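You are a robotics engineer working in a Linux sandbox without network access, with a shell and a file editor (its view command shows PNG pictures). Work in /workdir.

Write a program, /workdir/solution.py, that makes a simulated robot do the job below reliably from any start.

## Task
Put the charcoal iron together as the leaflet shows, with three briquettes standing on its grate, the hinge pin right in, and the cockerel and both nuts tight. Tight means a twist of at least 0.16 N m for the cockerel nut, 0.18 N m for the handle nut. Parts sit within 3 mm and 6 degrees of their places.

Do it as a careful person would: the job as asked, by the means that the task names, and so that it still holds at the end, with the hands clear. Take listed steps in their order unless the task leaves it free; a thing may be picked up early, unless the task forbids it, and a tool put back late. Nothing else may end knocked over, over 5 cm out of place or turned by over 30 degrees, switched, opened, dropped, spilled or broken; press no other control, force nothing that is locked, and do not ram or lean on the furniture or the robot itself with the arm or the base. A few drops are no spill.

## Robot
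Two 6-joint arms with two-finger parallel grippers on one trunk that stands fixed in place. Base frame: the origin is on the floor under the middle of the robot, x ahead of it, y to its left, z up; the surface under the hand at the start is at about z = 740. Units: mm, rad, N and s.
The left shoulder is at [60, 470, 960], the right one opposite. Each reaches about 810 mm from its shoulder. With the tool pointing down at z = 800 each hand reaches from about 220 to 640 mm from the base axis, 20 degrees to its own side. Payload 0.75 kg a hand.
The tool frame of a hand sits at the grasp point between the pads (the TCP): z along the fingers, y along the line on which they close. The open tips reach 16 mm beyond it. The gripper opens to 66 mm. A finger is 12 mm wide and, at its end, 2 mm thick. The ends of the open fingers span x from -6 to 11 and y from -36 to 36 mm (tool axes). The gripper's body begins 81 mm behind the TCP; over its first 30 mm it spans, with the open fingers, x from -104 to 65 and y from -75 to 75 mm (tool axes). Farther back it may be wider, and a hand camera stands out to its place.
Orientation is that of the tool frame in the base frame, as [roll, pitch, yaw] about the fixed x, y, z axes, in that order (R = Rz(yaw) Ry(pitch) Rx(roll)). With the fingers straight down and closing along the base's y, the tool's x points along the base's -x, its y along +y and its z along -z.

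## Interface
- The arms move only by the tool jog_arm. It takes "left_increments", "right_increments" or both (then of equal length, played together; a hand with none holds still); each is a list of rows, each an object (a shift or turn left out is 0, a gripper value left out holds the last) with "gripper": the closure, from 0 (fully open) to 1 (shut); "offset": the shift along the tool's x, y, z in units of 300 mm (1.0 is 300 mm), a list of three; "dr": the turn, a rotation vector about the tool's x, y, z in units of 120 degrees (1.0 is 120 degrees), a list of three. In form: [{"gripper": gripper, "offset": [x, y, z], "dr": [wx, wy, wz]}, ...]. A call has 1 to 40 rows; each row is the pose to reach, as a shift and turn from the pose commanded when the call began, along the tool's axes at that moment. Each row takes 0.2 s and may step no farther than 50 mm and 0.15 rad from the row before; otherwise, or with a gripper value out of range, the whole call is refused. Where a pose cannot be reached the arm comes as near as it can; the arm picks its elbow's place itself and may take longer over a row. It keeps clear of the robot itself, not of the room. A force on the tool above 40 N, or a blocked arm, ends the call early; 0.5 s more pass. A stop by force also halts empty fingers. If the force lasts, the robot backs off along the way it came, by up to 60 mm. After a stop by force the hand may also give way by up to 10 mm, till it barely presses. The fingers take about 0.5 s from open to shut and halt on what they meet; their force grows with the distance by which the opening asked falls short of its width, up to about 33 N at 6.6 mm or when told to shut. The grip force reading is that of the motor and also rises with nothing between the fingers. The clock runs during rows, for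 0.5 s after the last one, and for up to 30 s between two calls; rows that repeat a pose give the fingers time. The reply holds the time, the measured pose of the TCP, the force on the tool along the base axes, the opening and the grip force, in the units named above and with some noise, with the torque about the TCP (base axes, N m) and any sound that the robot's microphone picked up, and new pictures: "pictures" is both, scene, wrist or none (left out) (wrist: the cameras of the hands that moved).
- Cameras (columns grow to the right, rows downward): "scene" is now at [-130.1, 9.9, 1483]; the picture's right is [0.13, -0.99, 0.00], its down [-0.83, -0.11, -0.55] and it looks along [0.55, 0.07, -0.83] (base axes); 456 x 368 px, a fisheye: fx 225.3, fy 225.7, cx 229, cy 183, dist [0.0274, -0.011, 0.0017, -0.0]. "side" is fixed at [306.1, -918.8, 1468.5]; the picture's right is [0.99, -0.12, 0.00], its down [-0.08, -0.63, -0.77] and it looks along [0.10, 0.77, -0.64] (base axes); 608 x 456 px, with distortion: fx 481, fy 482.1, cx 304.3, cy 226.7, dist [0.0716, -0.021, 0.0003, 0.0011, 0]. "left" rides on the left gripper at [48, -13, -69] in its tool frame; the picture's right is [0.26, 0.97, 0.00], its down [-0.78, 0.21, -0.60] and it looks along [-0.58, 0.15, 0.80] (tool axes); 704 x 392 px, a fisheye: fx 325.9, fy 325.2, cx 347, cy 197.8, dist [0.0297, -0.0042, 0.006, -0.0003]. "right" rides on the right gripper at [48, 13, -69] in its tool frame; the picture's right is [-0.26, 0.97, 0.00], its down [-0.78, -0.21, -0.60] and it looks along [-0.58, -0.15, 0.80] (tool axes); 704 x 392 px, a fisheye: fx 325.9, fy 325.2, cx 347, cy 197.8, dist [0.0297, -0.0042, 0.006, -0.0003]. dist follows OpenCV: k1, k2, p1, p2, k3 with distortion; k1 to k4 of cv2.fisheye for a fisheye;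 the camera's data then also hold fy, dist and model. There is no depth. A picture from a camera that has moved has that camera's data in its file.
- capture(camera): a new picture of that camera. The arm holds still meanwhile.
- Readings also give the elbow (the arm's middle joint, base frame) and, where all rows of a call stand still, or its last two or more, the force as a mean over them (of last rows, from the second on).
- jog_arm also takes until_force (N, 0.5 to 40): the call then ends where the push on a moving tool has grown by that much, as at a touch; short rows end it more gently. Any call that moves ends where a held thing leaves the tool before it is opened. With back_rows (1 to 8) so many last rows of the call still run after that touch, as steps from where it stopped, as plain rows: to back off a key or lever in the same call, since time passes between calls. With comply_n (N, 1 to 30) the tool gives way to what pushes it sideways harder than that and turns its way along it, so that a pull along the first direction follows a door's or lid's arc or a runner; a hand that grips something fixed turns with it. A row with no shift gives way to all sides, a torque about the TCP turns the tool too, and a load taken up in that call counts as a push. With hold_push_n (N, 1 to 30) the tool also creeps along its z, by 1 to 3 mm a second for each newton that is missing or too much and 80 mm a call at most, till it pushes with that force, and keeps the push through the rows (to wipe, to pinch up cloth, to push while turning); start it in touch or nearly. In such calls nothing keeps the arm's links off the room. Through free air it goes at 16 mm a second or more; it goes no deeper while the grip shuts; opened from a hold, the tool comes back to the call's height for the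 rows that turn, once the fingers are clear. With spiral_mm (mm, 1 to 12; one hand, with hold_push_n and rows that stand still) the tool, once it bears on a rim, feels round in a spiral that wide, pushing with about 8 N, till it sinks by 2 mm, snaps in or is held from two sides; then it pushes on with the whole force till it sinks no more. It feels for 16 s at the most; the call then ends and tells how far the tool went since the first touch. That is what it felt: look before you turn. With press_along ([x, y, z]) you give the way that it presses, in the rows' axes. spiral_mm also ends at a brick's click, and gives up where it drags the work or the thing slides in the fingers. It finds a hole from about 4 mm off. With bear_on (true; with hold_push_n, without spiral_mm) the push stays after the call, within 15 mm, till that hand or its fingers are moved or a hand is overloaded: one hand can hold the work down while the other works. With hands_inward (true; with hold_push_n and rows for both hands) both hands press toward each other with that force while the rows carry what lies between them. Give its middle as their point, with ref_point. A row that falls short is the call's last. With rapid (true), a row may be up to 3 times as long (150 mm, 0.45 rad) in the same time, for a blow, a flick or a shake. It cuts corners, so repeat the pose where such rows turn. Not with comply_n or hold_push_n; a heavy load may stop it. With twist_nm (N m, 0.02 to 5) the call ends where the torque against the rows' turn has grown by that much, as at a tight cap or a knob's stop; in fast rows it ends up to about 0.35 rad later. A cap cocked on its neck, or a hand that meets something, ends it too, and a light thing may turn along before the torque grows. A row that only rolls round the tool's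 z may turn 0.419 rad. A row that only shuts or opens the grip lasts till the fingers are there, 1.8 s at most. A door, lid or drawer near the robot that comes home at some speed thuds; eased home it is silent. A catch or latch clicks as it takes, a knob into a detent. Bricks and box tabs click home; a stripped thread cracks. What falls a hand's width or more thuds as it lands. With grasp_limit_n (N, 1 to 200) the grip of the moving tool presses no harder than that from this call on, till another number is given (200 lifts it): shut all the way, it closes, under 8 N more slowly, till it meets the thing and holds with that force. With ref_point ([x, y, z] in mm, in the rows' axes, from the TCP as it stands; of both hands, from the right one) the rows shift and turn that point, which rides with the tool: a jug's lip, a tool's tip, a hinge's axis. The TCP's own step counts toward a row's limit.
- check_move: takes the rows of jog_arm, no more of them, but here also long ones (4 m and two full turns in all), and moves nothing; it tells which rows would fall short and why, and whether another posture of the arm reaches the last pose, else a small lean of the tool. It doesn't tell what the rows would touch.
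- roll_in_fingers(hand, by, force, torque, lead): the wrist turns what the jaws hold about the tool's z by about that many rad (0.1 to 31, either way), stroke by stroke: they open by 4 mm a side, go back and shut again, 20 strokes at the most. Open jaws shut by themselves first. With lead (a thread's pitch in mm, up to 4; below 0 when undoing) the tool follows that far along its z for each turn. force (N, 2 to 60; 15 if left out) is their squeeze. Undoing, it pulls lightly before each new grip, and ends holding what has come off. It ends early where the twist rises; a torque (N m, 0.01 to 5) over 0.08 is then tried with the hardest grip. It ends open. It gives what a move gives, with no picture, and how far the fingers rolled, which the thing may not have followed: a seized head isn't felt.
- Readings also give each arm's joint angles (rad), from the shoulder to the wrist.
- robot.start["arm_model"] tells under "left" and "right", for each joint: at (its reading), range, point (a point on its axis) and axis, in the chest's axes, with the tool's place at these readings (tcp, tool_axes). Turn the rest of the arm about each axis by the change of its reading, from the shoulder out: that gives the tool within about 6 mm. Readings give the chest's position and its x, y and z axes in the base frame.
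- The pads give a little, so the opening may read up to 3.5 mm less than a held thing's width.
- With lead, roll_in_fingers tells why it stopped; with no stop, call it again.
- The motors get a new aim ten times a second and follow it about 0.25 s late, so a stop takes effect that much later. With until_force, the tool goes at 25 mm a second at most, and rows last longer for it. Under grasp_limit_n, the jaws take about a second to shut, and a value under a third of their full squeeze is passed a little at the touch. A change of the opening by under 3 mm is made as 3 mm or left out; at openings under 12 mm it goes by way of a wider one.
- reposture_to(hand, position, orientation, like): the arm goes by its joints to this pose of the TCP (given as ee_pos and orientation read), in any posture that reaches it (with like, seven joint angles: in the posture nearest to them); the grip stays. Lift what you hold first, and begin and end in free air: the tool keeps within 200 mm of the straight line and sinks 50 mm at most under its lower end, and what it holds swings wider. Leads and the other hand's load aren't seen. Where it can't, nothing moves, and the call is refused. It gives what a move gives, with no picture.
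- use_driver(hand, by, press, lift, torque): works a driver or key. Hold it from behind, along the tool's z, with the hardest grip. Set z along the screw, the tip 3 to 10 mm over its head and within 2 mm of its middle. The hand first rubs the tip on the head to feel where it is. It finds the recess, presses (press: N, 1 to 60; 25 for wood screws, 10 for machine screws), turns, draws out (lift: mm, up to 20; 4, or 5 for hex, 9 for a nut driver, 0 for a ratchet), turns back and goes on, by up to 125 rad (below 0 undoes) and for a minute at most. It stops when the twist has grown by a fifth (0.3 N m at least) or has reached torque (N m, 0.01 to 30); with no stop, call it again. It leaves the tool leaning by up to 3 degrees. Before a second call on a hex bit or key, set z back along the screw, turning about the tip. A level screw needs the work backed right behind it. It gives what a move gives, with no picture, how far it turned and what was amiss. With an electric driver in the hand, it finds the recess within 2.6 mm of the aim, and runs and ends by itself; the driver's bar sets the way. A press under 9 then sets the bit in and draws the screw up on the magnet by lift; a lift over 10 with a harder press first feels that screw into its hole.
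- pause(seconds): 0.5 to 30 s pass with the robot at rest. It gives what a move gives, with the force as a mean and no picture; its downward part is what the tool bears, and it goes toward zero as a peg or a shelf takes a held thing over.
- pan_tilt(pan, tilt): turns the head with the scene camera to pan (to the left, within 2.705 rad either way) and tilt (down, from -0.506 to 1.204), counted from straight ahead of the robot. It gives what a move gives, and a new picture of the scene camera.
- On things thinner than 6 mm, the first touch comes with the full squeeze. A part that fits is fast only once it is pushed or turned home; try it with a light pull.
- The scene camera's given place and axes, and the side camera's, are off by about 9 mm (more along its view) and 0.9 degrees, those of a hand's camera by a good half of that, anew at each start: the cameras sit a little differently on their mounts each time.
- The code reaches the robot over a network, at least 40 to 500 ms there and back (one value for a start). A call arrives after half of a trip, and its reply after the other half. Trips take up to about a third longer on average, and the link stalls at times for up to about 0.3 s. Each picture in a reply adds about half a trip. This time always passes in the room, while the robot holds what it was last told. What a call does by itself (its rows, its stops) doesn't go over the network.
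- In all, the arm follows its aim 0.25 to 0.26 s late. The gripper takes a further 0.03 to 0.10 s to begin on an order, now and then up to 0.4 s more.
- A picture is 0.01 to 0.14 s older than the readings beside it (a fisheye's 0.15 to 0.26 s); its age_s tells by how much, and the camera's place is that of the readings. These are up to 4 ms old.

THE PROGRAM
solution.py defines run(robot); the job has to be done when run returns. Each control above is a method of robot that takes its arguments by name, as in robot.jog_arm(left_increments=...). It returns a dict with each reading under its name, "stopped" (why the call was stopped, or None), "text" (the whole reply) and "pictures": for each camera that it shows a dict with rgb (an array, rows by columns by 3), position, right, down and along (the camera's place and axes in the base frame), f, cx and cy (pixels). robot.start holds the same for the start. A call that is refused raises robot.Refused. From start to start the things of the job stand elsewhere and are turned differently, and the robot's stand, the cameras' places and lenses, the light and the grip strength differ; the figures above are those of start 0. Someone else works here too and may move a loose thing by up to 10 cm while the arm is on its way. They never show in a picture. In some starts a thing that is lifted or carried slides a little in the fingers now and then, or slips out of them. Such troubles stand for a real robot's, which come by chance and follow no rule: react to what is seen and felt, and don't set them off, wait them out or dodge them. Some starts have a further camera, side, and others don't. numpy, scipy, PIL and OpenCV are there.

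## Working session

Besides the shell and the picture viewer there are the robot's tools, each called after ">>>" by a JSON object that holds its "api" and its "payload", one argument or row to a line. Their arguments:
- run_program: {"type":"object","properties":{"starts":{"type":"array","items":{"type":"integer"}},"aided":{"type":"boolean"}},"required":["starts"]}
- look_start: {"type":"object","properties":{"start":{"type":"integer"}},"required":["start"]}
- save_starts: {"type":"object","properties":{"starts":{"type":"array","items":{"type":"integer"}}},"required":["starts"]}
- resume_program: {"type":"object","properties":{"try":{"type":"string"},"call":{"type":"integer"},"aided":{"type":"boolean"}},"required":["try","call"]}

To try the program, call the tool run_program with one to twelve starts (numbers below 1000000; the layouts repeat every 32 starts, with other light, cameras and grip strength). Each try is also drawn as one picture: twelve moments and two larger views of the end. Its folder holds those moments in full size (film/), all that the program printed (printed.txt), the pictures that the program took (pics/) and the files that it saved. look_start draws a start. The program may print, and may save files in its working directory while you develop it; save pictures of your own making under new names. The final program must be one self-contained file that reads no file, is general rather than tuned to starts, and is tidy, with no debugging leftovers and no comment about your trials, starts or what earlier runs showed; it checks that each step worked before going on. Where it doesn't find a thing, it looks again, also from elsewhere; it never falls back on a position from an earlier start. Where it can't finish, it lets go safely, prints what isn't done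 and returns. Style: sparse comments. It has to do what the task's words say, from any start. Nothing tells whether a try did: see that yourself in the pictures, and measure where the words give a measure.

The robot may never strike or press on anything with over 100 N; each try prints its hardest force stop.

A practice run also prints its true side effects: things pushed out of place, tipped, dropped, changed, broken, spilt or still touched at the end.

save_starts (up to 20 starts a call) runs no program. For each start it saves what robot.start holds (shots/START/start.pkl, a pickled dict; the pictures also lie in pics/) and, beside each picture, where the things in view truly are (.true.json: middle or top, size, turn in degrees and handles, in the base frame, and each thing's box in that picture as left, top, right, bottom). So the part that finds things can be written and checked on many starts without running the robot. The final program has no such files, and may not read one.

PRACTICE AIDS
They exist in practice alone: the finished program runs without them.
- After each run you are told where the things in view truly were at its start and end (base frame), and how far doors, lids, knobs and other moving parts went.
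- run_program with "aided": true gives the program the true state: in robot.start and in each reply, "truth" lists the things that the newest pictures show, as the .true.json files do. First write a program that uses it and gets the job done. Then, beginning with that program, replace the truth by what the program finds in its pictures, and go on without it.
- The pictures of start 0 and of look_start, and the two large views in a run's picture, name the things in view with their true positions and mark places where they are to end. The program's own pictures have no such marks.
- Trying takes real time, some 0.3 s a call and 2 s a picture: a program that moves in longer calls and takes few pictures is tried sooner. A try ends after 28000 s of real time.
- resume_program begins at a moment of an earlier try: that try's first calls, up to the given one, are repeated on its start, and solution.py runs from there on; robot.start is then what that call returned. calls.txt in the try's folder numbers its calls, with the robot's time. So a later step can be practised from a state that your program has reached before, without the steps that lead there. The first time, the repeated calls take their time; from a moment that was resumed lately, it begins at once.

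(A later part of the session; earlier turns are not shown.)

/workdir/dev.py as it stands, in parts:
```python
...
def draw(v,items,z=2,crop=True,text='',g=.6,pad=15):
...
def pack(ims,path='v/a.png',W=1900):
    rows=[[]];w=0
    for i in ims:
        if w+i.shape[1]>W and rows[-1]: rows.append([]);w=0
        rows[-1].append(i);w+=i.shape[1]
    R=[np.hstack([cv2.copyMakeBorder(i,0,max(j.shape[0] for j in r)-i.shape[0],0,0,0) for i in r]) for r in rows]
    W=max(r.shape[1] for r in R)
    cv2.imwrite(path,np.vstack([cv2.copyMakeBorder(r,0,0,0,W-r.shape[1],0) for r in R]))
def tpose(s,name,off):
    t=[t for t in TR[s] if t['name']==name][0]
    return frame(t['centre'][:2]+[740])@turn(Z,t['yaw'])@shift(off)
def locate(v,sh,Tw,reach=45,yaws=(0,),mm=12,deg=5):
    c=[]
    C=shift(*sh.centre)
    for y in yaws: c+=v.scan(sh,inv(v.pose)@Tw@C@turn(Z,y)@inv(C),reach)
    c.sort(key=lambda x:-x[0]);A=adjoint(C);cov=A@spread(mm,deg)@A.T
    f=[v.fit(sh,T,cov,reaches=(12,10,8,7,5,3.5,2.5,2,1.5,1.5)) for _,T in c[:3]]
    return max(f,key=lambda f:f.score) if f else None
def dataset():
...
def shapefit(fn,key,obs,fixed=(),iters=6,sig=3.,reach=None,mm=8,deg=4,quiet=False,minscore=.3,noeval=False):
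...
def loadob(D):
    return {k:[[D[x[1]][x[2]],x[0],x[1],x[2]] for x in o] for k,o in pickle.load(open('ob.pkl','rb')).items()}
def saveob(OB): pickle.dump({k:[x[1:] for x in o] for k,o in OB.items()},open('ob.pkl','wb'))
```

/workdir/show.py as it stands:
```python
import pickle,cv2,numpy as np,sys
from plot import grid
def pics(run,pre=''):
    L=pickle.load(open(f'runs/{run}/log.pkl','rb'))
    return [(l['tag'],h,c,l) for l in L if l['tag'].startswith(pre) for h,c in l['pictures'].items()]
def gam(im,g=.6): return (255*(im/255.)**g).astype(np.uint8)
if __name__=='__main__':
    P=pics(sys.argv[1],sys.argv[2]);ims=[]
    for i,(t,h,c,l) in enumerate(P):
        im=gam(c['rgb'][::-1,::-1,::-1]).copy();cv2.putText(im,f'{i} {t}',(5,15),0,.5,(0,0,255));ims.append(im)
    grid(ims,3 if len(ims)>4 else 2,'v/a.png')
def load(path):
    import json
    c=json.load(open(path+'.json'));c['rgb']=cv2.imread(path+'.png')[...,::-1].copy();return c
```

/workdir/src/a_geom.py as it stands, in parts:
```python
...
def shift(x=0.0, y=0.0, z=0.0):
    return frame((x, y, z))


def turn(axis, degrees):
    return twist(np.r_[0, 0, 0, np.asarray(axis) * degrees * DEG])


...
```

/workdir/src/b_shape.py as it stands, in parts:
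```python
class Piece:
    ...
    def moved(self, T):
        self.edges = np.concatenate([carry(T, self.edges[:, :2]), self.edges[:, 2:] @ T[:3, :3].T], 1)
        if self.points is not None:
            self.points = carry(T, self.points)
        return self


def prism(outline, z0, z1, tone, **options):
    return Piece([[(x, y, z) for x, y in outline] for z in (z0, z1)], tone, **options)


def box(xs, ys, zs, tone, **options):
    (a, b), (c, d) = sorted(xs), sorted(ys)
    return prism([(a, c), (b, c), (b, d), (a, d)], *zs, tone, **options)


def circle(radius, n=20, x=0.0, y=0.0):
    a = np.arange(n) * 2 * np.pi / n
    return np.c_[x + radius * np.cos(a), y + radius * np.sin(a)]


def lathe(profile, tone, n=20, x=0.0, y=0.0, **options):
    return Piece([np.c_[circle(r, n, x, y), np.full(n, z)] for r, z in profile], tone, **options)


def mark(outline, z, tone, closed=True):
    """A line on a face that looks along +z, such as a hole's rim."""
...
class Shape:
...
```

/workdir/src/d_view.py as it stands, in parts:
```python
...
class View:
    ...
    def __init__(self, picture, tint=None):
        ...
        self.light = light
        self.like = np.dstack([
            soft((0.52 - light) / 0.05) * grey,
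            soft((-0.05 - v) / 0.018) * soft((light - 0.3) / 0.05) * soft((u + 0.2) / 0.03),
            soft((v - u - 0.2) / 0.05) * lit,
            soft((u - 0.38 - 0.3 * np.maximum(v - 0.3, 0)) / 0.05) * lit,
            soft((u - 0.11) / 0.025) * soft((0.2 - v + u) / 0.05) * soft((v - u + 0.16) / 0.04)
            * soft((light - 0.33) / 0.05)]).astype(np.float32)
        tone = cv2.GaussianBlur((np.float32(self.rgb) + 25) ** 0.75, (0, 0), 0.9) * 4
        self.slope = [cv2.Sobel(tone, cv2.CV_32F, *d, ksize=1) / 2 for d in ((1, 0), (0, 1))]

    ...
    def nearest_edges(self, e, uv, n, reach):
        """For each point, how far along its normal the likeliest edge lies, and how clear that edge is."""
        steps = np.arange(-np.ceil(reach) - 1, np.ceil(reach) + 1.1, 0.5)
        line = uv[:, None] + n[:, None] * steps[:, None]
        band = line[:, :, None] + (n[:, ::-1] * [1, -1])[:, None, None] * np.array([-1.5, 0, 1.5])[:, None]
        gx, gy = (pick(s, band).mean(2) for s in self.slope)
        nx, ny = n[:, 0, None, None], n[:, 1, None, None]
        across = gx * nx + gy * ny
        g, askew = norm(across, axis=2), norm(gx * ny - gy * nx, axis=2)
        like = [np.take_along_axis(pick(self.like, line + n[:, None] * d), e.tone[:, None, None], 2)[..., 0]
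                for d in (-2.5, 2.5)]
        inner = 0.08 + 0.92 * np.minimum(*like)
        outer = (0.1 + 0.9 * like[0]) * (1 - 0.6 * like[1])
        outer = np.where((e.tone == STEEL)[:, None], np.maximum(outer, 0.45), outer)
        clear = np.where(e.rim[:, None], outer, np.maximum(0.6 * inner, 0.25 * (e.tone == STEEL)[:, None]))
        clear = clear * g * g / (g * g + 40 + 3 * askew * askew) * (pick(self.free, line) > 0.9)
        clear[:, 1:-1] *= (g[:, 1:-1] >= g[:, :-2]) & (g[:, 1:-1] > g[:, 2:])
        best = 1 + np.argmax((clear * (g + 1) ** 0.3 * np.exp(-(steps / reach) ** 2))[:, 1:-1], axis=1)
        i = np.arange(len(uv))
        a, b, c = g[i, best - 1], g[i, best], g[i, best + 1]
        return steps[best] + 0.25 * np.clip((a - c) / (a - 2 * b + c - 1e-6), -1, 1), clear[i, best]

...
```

View /workdir/v/a.png

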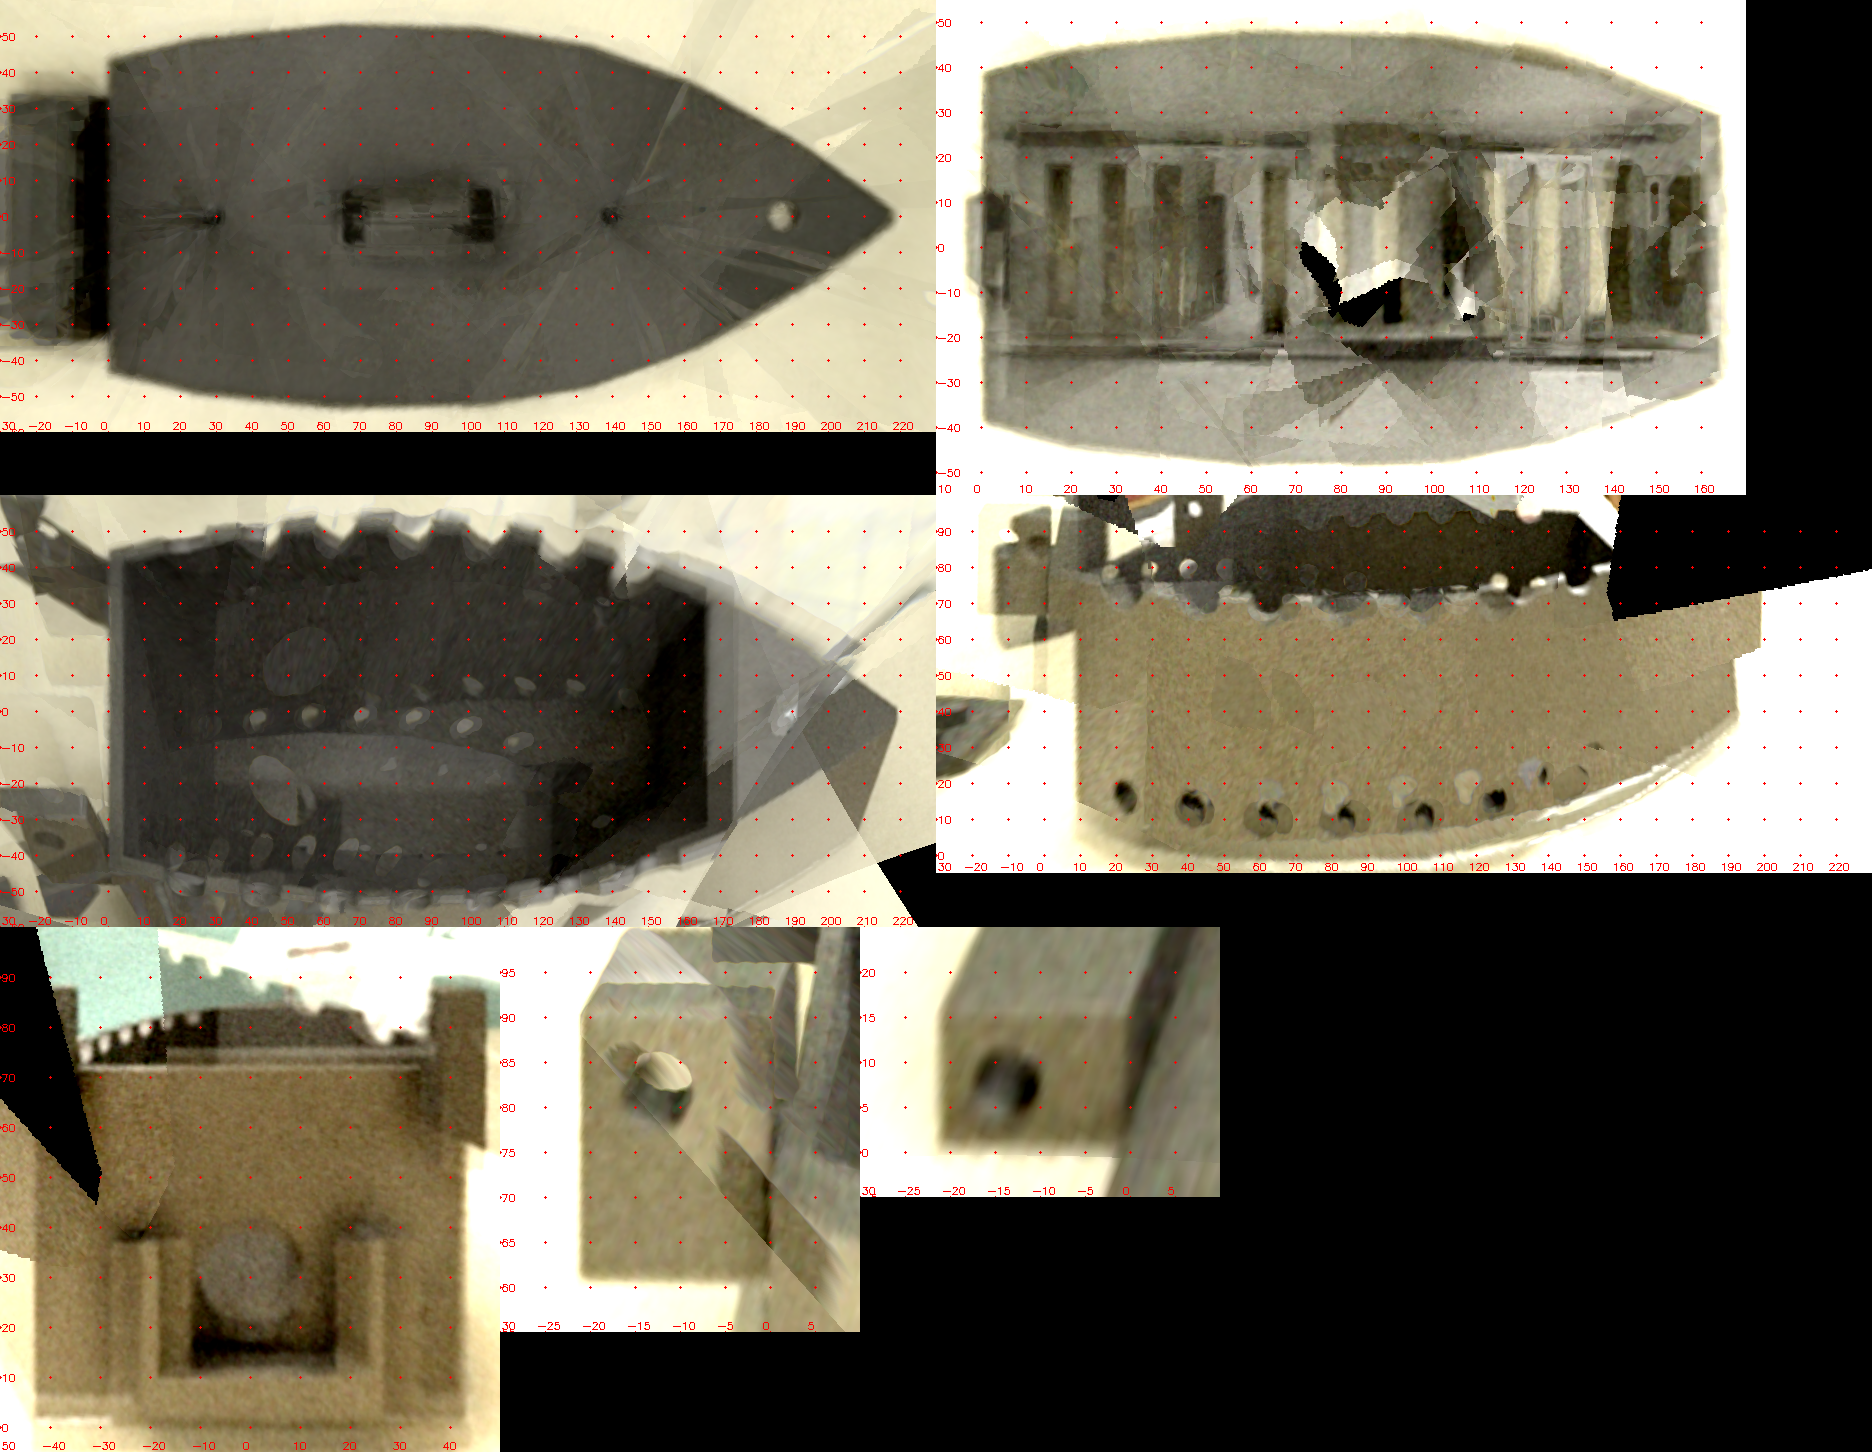

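```bash
cd /workdir; rm par.json; cat > models.py <<'E'
IRON,STEEL,BRASS,RED,WOOD=range(5)
import json,os
PAR={}
OUT=dict(x1=25,x2=60,x3=102,x4=135,x5=165,x6=195,w0=43.7,w1=50,w2=53.7,w3=53.5,w4=47.5,w5=36.3,w6=19,w7=1.5)
PAR['body']=dict(OUT,H=74,lx=21.5,ly0=35,ly1=42.5,lz0=61.5,lz1=92,hx=-13,hz=83,hr=4,deck=168,wall=4,sx=190,sz=95,sr=3,n0=22,np=20.5,nw=5.5,
   rx=6,ry0=16,ry1=25,rz0=4,rz1=12,rz2=42,ar=10,az=32)
PAR['lid']=dict(OUT,t=3.7,bx0=-21.4,bx1=0,by=33,bz=16,s0=30,s1=140,sr=3,sz=103,kx0=65,kx1=107,ky=8,kz=17,hx=190,hr=4.3,px=-13,pz=7.5,pr=3.7)
PAR['grate']=dict(x1=20,x2=54,x3=99,x4=128,w0=38,w1=44,w2=48,w3=47.5,w4=41.5,w5=29,z0=6,z1=9.5,t0=52,t1=102,tt=1.8,ty=13,ry0=21,ry1=24,rz=14,rx0=4,rx1=156,sy=18)
PAR['shutter']=dict(w=21,h=46,t=2,c=2.5,ky=9,k0=35,k1=45,kt=12)
PAR['sleeve']=dict(r=8,ri=3.5,h=38)
PAR['nut']=dict(r=12.7,r0=8,r1=11,z0=4,z1=13,ri=3,h=15)
PAR['pin']=dict(r=3,R=8,R0=6,h=16,L=104,tip=6,rt=1)
PAR['shield']=dict(a=74,b=27,c=20,hx=55,hr=3.8)
PAR['handle']=dict(a=72,b=12,e=41,hx=55,hr=3.8,r0=9,r1=11.5)
PAR['briq']=dict(r=19,h=44,ri=4.5)
PAR['board']=dict(a=80,b=125,h=8,bx0=20,bx1=78,by0=7,by1=27,bz=24,px=-58,p0=-100,p1=-58,p2=-12,p3=32,p4=98,pr=2.5,pz=18,
   vx0=62,vx1=72,vy=-75,vw=8,vz=16)
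def knots(p): return [0]+[p[f'x{i}'] for i in range(1,7)]+[220],[p[f'w{i}'] for i in range(8)]
def halfw(p,x): return np.interp(x,*knots(p))
def mirrored(x,w): return np.r_[np.c_[x,-np.array(w)],np.c_[x,w][::-1]]
SIDE=turn(X,90)
def body(p):
    H=p['H'];x,w=knots(p);top=lambda m:m[:,2]>H-1
    xd=[p['deck']]+x[6:]
    P=[prism(mirrored(x,w),0,H-5,IRON,drawn=lambda m:m[:,2]<H-12),
       prism(mirrored(xd,halfw(p,xd)),H-5,H,IRON,drawn=top),
       box((0,p['wall']),(-p['w0'],p['w0']),(H-5,H),IRON,drawn=top),
       lathe([(p['sr'],H),(p['sr'],p['sz'])],STEEL,12,p['sx']),
       box((-p['rx'],0),(-p['ry0'],p['ry0']),(p['rz0'],p['rz1']),IRON),
       mark(circle(p['ar'],16,p['az']),0,IRON).moved(turn(Y,-90))]
    n=p['n0']+p['np']*np.arange(7)
    for s in(-1,1):
        P.append(box((-p['lx'],0),(s*p['ly0'],s*p['ly1']),(p['lz0'],p['lz1']),IRON))
        P.append(box((-p['rx'],0),(s*p['ry0'],s*p['ry1']),(p['rz0'],p['rz2']),IRON))
        for y in(-p['ly0'],p['ly1']): P.append(mark(circle(p['hr'],12,p['hx'],s*p['hz']),y,IRON).moved(turn(X,90*s)))
        for a,b in zip(np.r_[p['wall'],n+p['nw']],np.r_[n-p['nw'],p['deck']]):
            u,v=halfw(p,[a,b]);t=p['wall']
            P.append(prism([(a,s*(u-t)),(b,s*(v-t)),(b,s*v),(a,s*u)][::s],H-5,H,IRON,drawn=top))
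    return Shape(P)
def lid(p):
    t=p['t']
    return Shape([prism(mirrored(*knots(p)),0,t,IRON),box((p['bx0'],p['bx1']),(-p['by'],p['by']),(0,p['bz']),IRON),
      box((p['kx0'],p['kx1']),(-p['ky'],p['ky']),(t,p['kz']),IRON),mark(circle(p['hr'],12,p['hx']),t,IRON)]+
      [lathe([(p['sr'],t),(p['sr'],p['sz'])],STEEL,12,p[k]) for k in('s0','s1')]+
      [mark(circle(p['pr'],12,p['px'],s*p['pz']),p['by'],IRON).moved(turn(X,90*s)) for s in(-1,1)])
def grate(p):
    x=[0]+[p[f'x{i}'] for i in range(1,5)]+[160];w=[p[f'w{i}'] for i in range(6)]
    return Shape([prism(mirrored(x,w),p['z0'],p['z1'],IRON)]+
      [box((p[k]-p['tt'],p[k]+p['tt']),(-p['ty'],p['ty']),(p['z1'],56),IRON) for k in('t0','t1')]+
      [box((p['rx0'],p['rx1']),(s*p['ry0'],s*p['ry1']),(p['z1'],p['rz']),IRON) for s in(-1,1)])
def shutter(p):
    w,h,c=p['w'],p['h'],p['c']
    return Shape([prism([(0,-w+c),(c,-w),(h,-w),(h,w),(c,w),(0,w-c)],0,p['t'],BRASS),box((p['k0'],p['k1']),(-p['ky'],p['ky']),(p['t'],p['kt']),BRASS)])
def sleeve(p):
    return Shape([lathe([(p['r'],0),(p['r'],p['h'])],STEEL),mark(circle(p['ri']),p['h'],STEEL),mark(circle(p['ri']),0,STEEL).moved(turn(X,180))])
def nut(p):
    return Shape([lathe([(p['r0'],0),(p['r0'],p['z0'])],BRASS),lathe([(p['r'],p['z0']),(p['r'],p['z1']),(p['r1'],p['h'])],BRASS),mark(circle(p['ri']),p['h'],BRASS)])
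def pin(p):
    return Shape([lathe([(p['R0'],0),(p['R'],2),(p['R'],p['h'])],BRASS),lathe([(p['r'],p['h']),(p['r'],p['L']-p['tip']),(p['rt'],p['L'])],STEEL,12)])
def shield(p):
    a,b,c=p['a'],p['b'],p['c'];t=np.linspace(0,np.pi/2,6)
    q=np.c_[a-c+c*np.cos(t),b-c+c*np.sin(t)];h=np.r_[q,q[::-1]*[-1,1]]
    return Shape([prism(np.r_[h,-h],0,2,BRASS)]+[mark(circle(p['hr'],12,s*p['hx']),2,BRASS) for s in(-1,1)])
def handle(p):
    a,b,e=p['a'],p['b'],p['e'];r0,r1=p['r0'],p['r1']
    return Shape([box((s*e,s*a),(-b,b),(0,2*b),RED) for s in(-1,1)]+[mark(circle(p['hr'],12,s*p['hx']),2*b,RED) for s in(-1,1)]+
      [lathe([(r0+(r1-r0)*(1-u*u),u*e) for u in np.linspace(-1,1,7)],RED).moved(shift(z=b)@turn(Y,90))])
def briq(p):
    return Shape([lathe([(p['r'],0),(p['r'],p['h'])],IRON,6).moved(turn(Z,30)),mark(circle(p['ri'],12),p['h'],IRON)])
def board(p):
    return Shape([box((-p['a'],p['a']),(-p['b'],p['b']),(0,p['h']),WOOD),box((p['bx0'],p['bx1']),(p['by0'],p['by1']),(p['h'],p['bz']),WOOD),
      box((p['vx0'],p['vx1']),(p['vy']-p['vw'],p['vy']+p['vw']),(p['h'],p['vz']),WOOD)]+[lathe([(p['pr'],p['h']),(p['pr'],p['pz'])],WOOD,8,p['px'],p[f'p{i}']) for i in range(5)])
if os.path.exists('/workdir/par.json'):
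    for k,v in json.load(open('/workdir/par.json')).items():
        if k in PAR: PAR[k].update({a:b for a,b in v.items() if a in PAR[k]})
E
sed -i 's/tone = cv2.GaussianBlur((np.float32(self.rgb) + 25) \*\* 0.75, (0, 0), 0.9) \* 4/tone = cv2.GaussianBlur(np.float32(self.rgb), (0, 0), 0.9)/; s/(g \* g + 40 + 3 \* askew \* askew)/(g * g + 8 + 50 * pick(self.light, line) + 3 * askew * askew)/' src/d_view.py
cat >> dev.py <<'E'
def init(D,OB,key,fn,lst,yaws=(0,),thr=.33,reach=45):
    sh=fn(PAR[key]);o=[]
    for k,idx,Tw in lst:
        for i in idx:
            f=locate(D[k][i],sh,Tw,yaws=yaws,reach=reach)
            if f and f.score>thr:o.append([D[k][i],f.T,k,i])
    OB[key]=o;print(key,' '.join(f'{x[2]}:{x[3]}' for x in o))
E
python3 - <<'E'
exec(open('dev.py').read())
D=dataset();OB=loadob(D)
shapefit(lid,'lid',OB['lid'],iters=8,fixed=['s0','s1'])
for k in OUT:PAR['body'][k]=PAR['lid'][k]
init(D,OB,'body',body,[('3a',range(7),tpose(3,'charcoal iron body',-99)),('8',range(9),tpose(8,'charcoal iron body',-99)),('7r',range(7),tpose(7,'charcoal iron body',-99))],thr=.3)
shapefit(body,'body',OB['body'],iters=10,sig=3,fixed=list(OUT))
init(D,OB,'body',body,[('3a',range(7),tpose(3,'charcoal iron body',-99)),('8',range(9),tpose(8,'charcoal iron body',-99)),('7r',range(7),tpose(7,'charcoal iron body',-99))],thr=.45)
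shapefit(body,'body',OB['body'],iters=10,sig=3,fixed=list(OUT))
init(D,OB,'grate',grate,[('3b',range(10),tpose(3,'fire grate',-80))])
shapefit(grate,'grate',OB['grate'],iters=10,sig=5)
saveob(OB)
sh=body(PAR['body'])
pack([draw(x[0],[(sh,x[1])],1.6,text=str(x[2:])) for x in OB['body'] if x[2]=='7r' or x[3] in(1,6)])
E
```

```text
lid x1=24.81(1.4) x2=63.74(1.2) x3=104.18(1.0) x4=134.65(0.8) x5=164.70(0.9) x6=195.27(1.5) w0=43.80 w1=49.75 w2=53.71 w3=52.79 w4=47.74 w5=36.71(0.4) w6=19.29(0.9) w7=1.31(0.3) t=2.58 bx0=-21.02 bx1=0.14 by=32.84 bz=15.45(0.3) sr=2.77 sz=102.23(0.3) kx0=65.79 kx1=107.68 ky=7.65 kz=16.47 hx=189.36(0.6) hr=4.44(0.4) px=-13.14(0.9) pz=7.84(0.9) pr=3.51(0.7)
  scores [0.7  0.74 0.74 0.64 0.74 0.7  0.57 0.74 0.72 0.69 0.74 0.76 0.64 0.75 0.66 0.7  0.71]
body 3a:0 3a:1 3a:2 3a:3 3a:4 3a:5 3a:6 8:0 8:1 8:2 8:3 8:8 7r:0 7r:1 7r:2 7r:3 7r:4 7r:5 7r:6
body H=70.33 lx=21.67 ly0=34.17 ly1=41.75 lz0=57.03 lz1=87.08 hx=-12.91 hz=78.76 hr=3.71 deck=166.65 wall=4.04 sx=188.53 sz=93.31(0.6) sr=2.93 n0=21.06 np=20.94 nw=6.05 rx=7.24 ry0=16.99 ry1=25.97 rz0=1.89 rz1=8.96 rz2=38.41 ar=10.98 az=26.71
  scores [0.7  0.77 0.61 0.33 0.7  0.63 0.55 0.58 0.44 0.6  0.62 0.36 0.41 0.49 0.39 0.52 0.45 0.57 0.54]
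body 3a:0 3a:1 3a:2 3a:4 3a:5 3a:6 8:0 8:2 8:3 7r:1 7r:3 7r:5 7r:6
body H=70.22 lx=21.66 ly0=34.15 ly1=41.68 lz0=56.91 lz1=86.98 hx=-12.97 hz=78.56 hr=3.69 deck=166.67 wall=4.03 sx=188.82(0.3) sz=93.30(1.2) sr=2.80 n0=21.00 np=20.95 nw=6.04 rx=7.25 ry0=16.97 ry1=25.96 rz0=1.69 rz1=8.63 rz2=38.38 ar=10.99 az=26.51
  scores [0.7  0.76 0.61 0.72 0.64 0.55 0.49 0.6  0.62 0.5  0.51 0.56 0.54]
grate 3b:0 3b:1 3b:2 3b:3 3b:4 3b:5 3b:6 3b:8 3b:9
grate x1=19.07(1.2) x2=58.38(1.2) x3=99.02(1.1) x4=129.68(0.9) w0=38.98 w1=44.12 w2=48.19 w3=47.28 w4=42.05 w5=29.55 z0=5.91 z1=9.48 t0=53.36 t1=101.68 tt=1.77 ty=12.61 ry0=22.13 ry1=23.84 rz=13.33 rx0=4.61(0.5) rx1=155.43(1.1) sy=18.00(5.0)
  scores [0.59 0.71 0.67 0.52 0.66 0.45 0.48 0.64 0.71]
```

View /workdir/v/a.png

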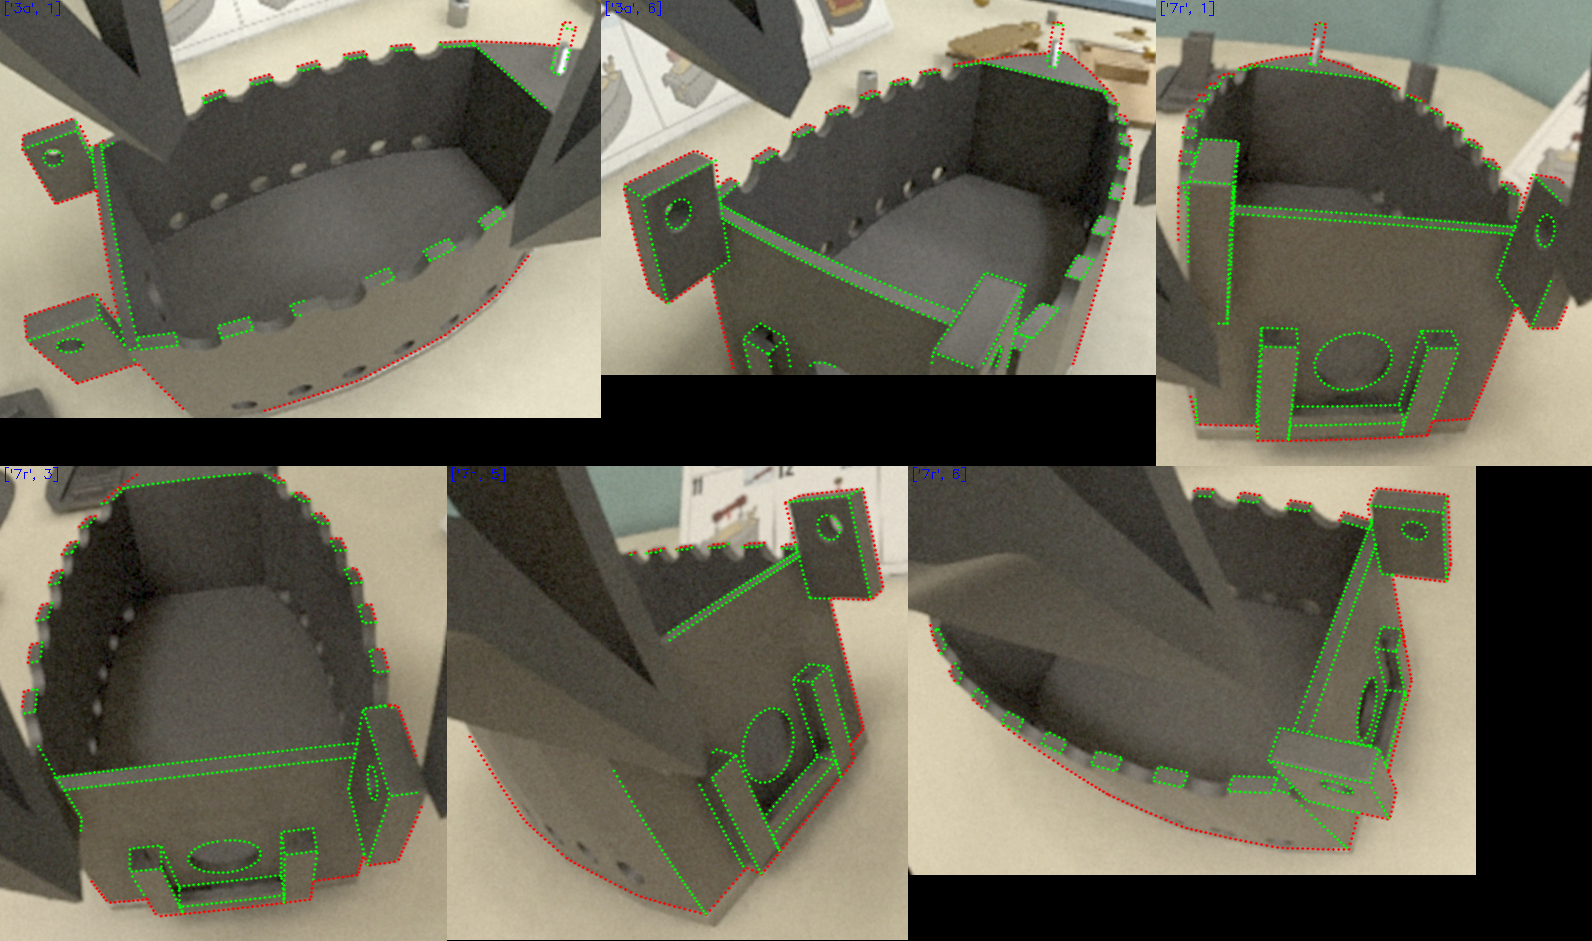

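```bash
cd /workdir && ls && ls src runs && cat kin.py
```

```text
boxfit.py
cam.py
dev.py
ex0.py
kin.py
models.py
ob.pkl
par.json
pics
plot.py
runs
shots
show.py
solution.py
src
start0
truth0.pkl
v
runs:
002_start1
004_start1
005_start1
005_start3
006_start3
006_start8
007_start3
008_start7
009_start7

src:
a_geom.py
b_shape.py
d_view.py
import numpy as np
from scipy.spatial.transform import Rotation as Rot
def rv(v): return Rot.from_rotvec(v).as_matrix()
def lg(R): return Rot.from_matrix(R).as_rotvec()
def Rx(a): c,s=np.cos(a),np.sin(a); return np.array([[1,0,0],[0,c,-s],[0,s,c]])
def Ry(a): c,s=np.cos(a),np.sin(a); return np.array([[c,0,s],[0,1,0],[-s,0,c]])
def Rz(a): c,s=np.cos(a),np.sin(a); return np.array([[c,-s,0],[s,c,0],[0,0,1]])
def tool(yaw,lean=0,roll=0):
    return Rz(np.radians(yaw))@Ry(-np.radians(lean))@Rx(np.radians(roll))@np.diag([-1.,1,-1])
RT=np.array([[0,0,1.],[0,1,0],[-1,0,0]])
LO=np.array([-3.054,-1.815,.035,-3.054,-1.8326,-3.054]);HI=np.array([3.054,1.2217,3.1067,3.054,2.199,3.054])
L1=np.hypot(300,59.55);A1=np.arctan2(59.55,300);L2=300.;L3=199.8
def sgn(h): return 1 if h=='right' else -1
def fk(h,q,frames=False):
    s=sgn(h);p0=np.array([60,-470.*s,960]);R0=Rz(s*q[0])
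    p1=p0+R0@Ry(q[1]+A1)@[0,0,L1];R2=R0@Ry(q[1]+q[2]-np.pi/2)
    p2=p1+R2[:,0]*L2;R3=R2@Rx(s*q[3]);R4=R3@Ry(q[4]);p=p2+R4[:,0]*L3
    R=R4@Rx(s*q[5])@RT
    if frames: return p,R,np.array([p0,p0,p1,p2,p2,p2]),np.array([[0,0,s],R0[:,1],R0[:,1],s*R2[:,0],R3[:,1],s*R4[:,0]])
    return p,R
def jac(h,q):
    p,R,P,A=fk(h,q,True);return np.vstack([np.cross(A,p-P).T,A.T])
def ik(h,p,R,flip=False):
    s=sgn(h);w=np.asarray(p)-R[:,2]*L3-[60,-470*s,960]
    az=np.arctan2(w[1],w[0]);r=np.hypot(w[0],w[1]);d=np.hypot(r,w[2])
    if d>=L1+L2-.5 or d<20: return None
    up=np.arctan2(r,w[2])-np.arccos((L1*L1+d*d-L2*L2)/(2*L1*d))
    pitch=np.arctan2(L1*np.cos(up)-w[2],r-L1*np.sin(up))
    M=(Rz(az)@Ry(pitch)).T@R@RT.T
    k=-1 if flip else 1
    q4=k*np.arccos(np.clip(M[0,0],-1,1));q3=np.arctan2(k*M[1,0],-k*M[2,0]);q5=np.arctan2(k*M[0,1],k*M[0,2])
    return np.array([s*az,up-A1,pitch+np.pi/2-up+A1,s*q3,q4,s*q5])
def margin(q): return -1 if q is None else min((q-LO).min(),(HI-q).min())
```

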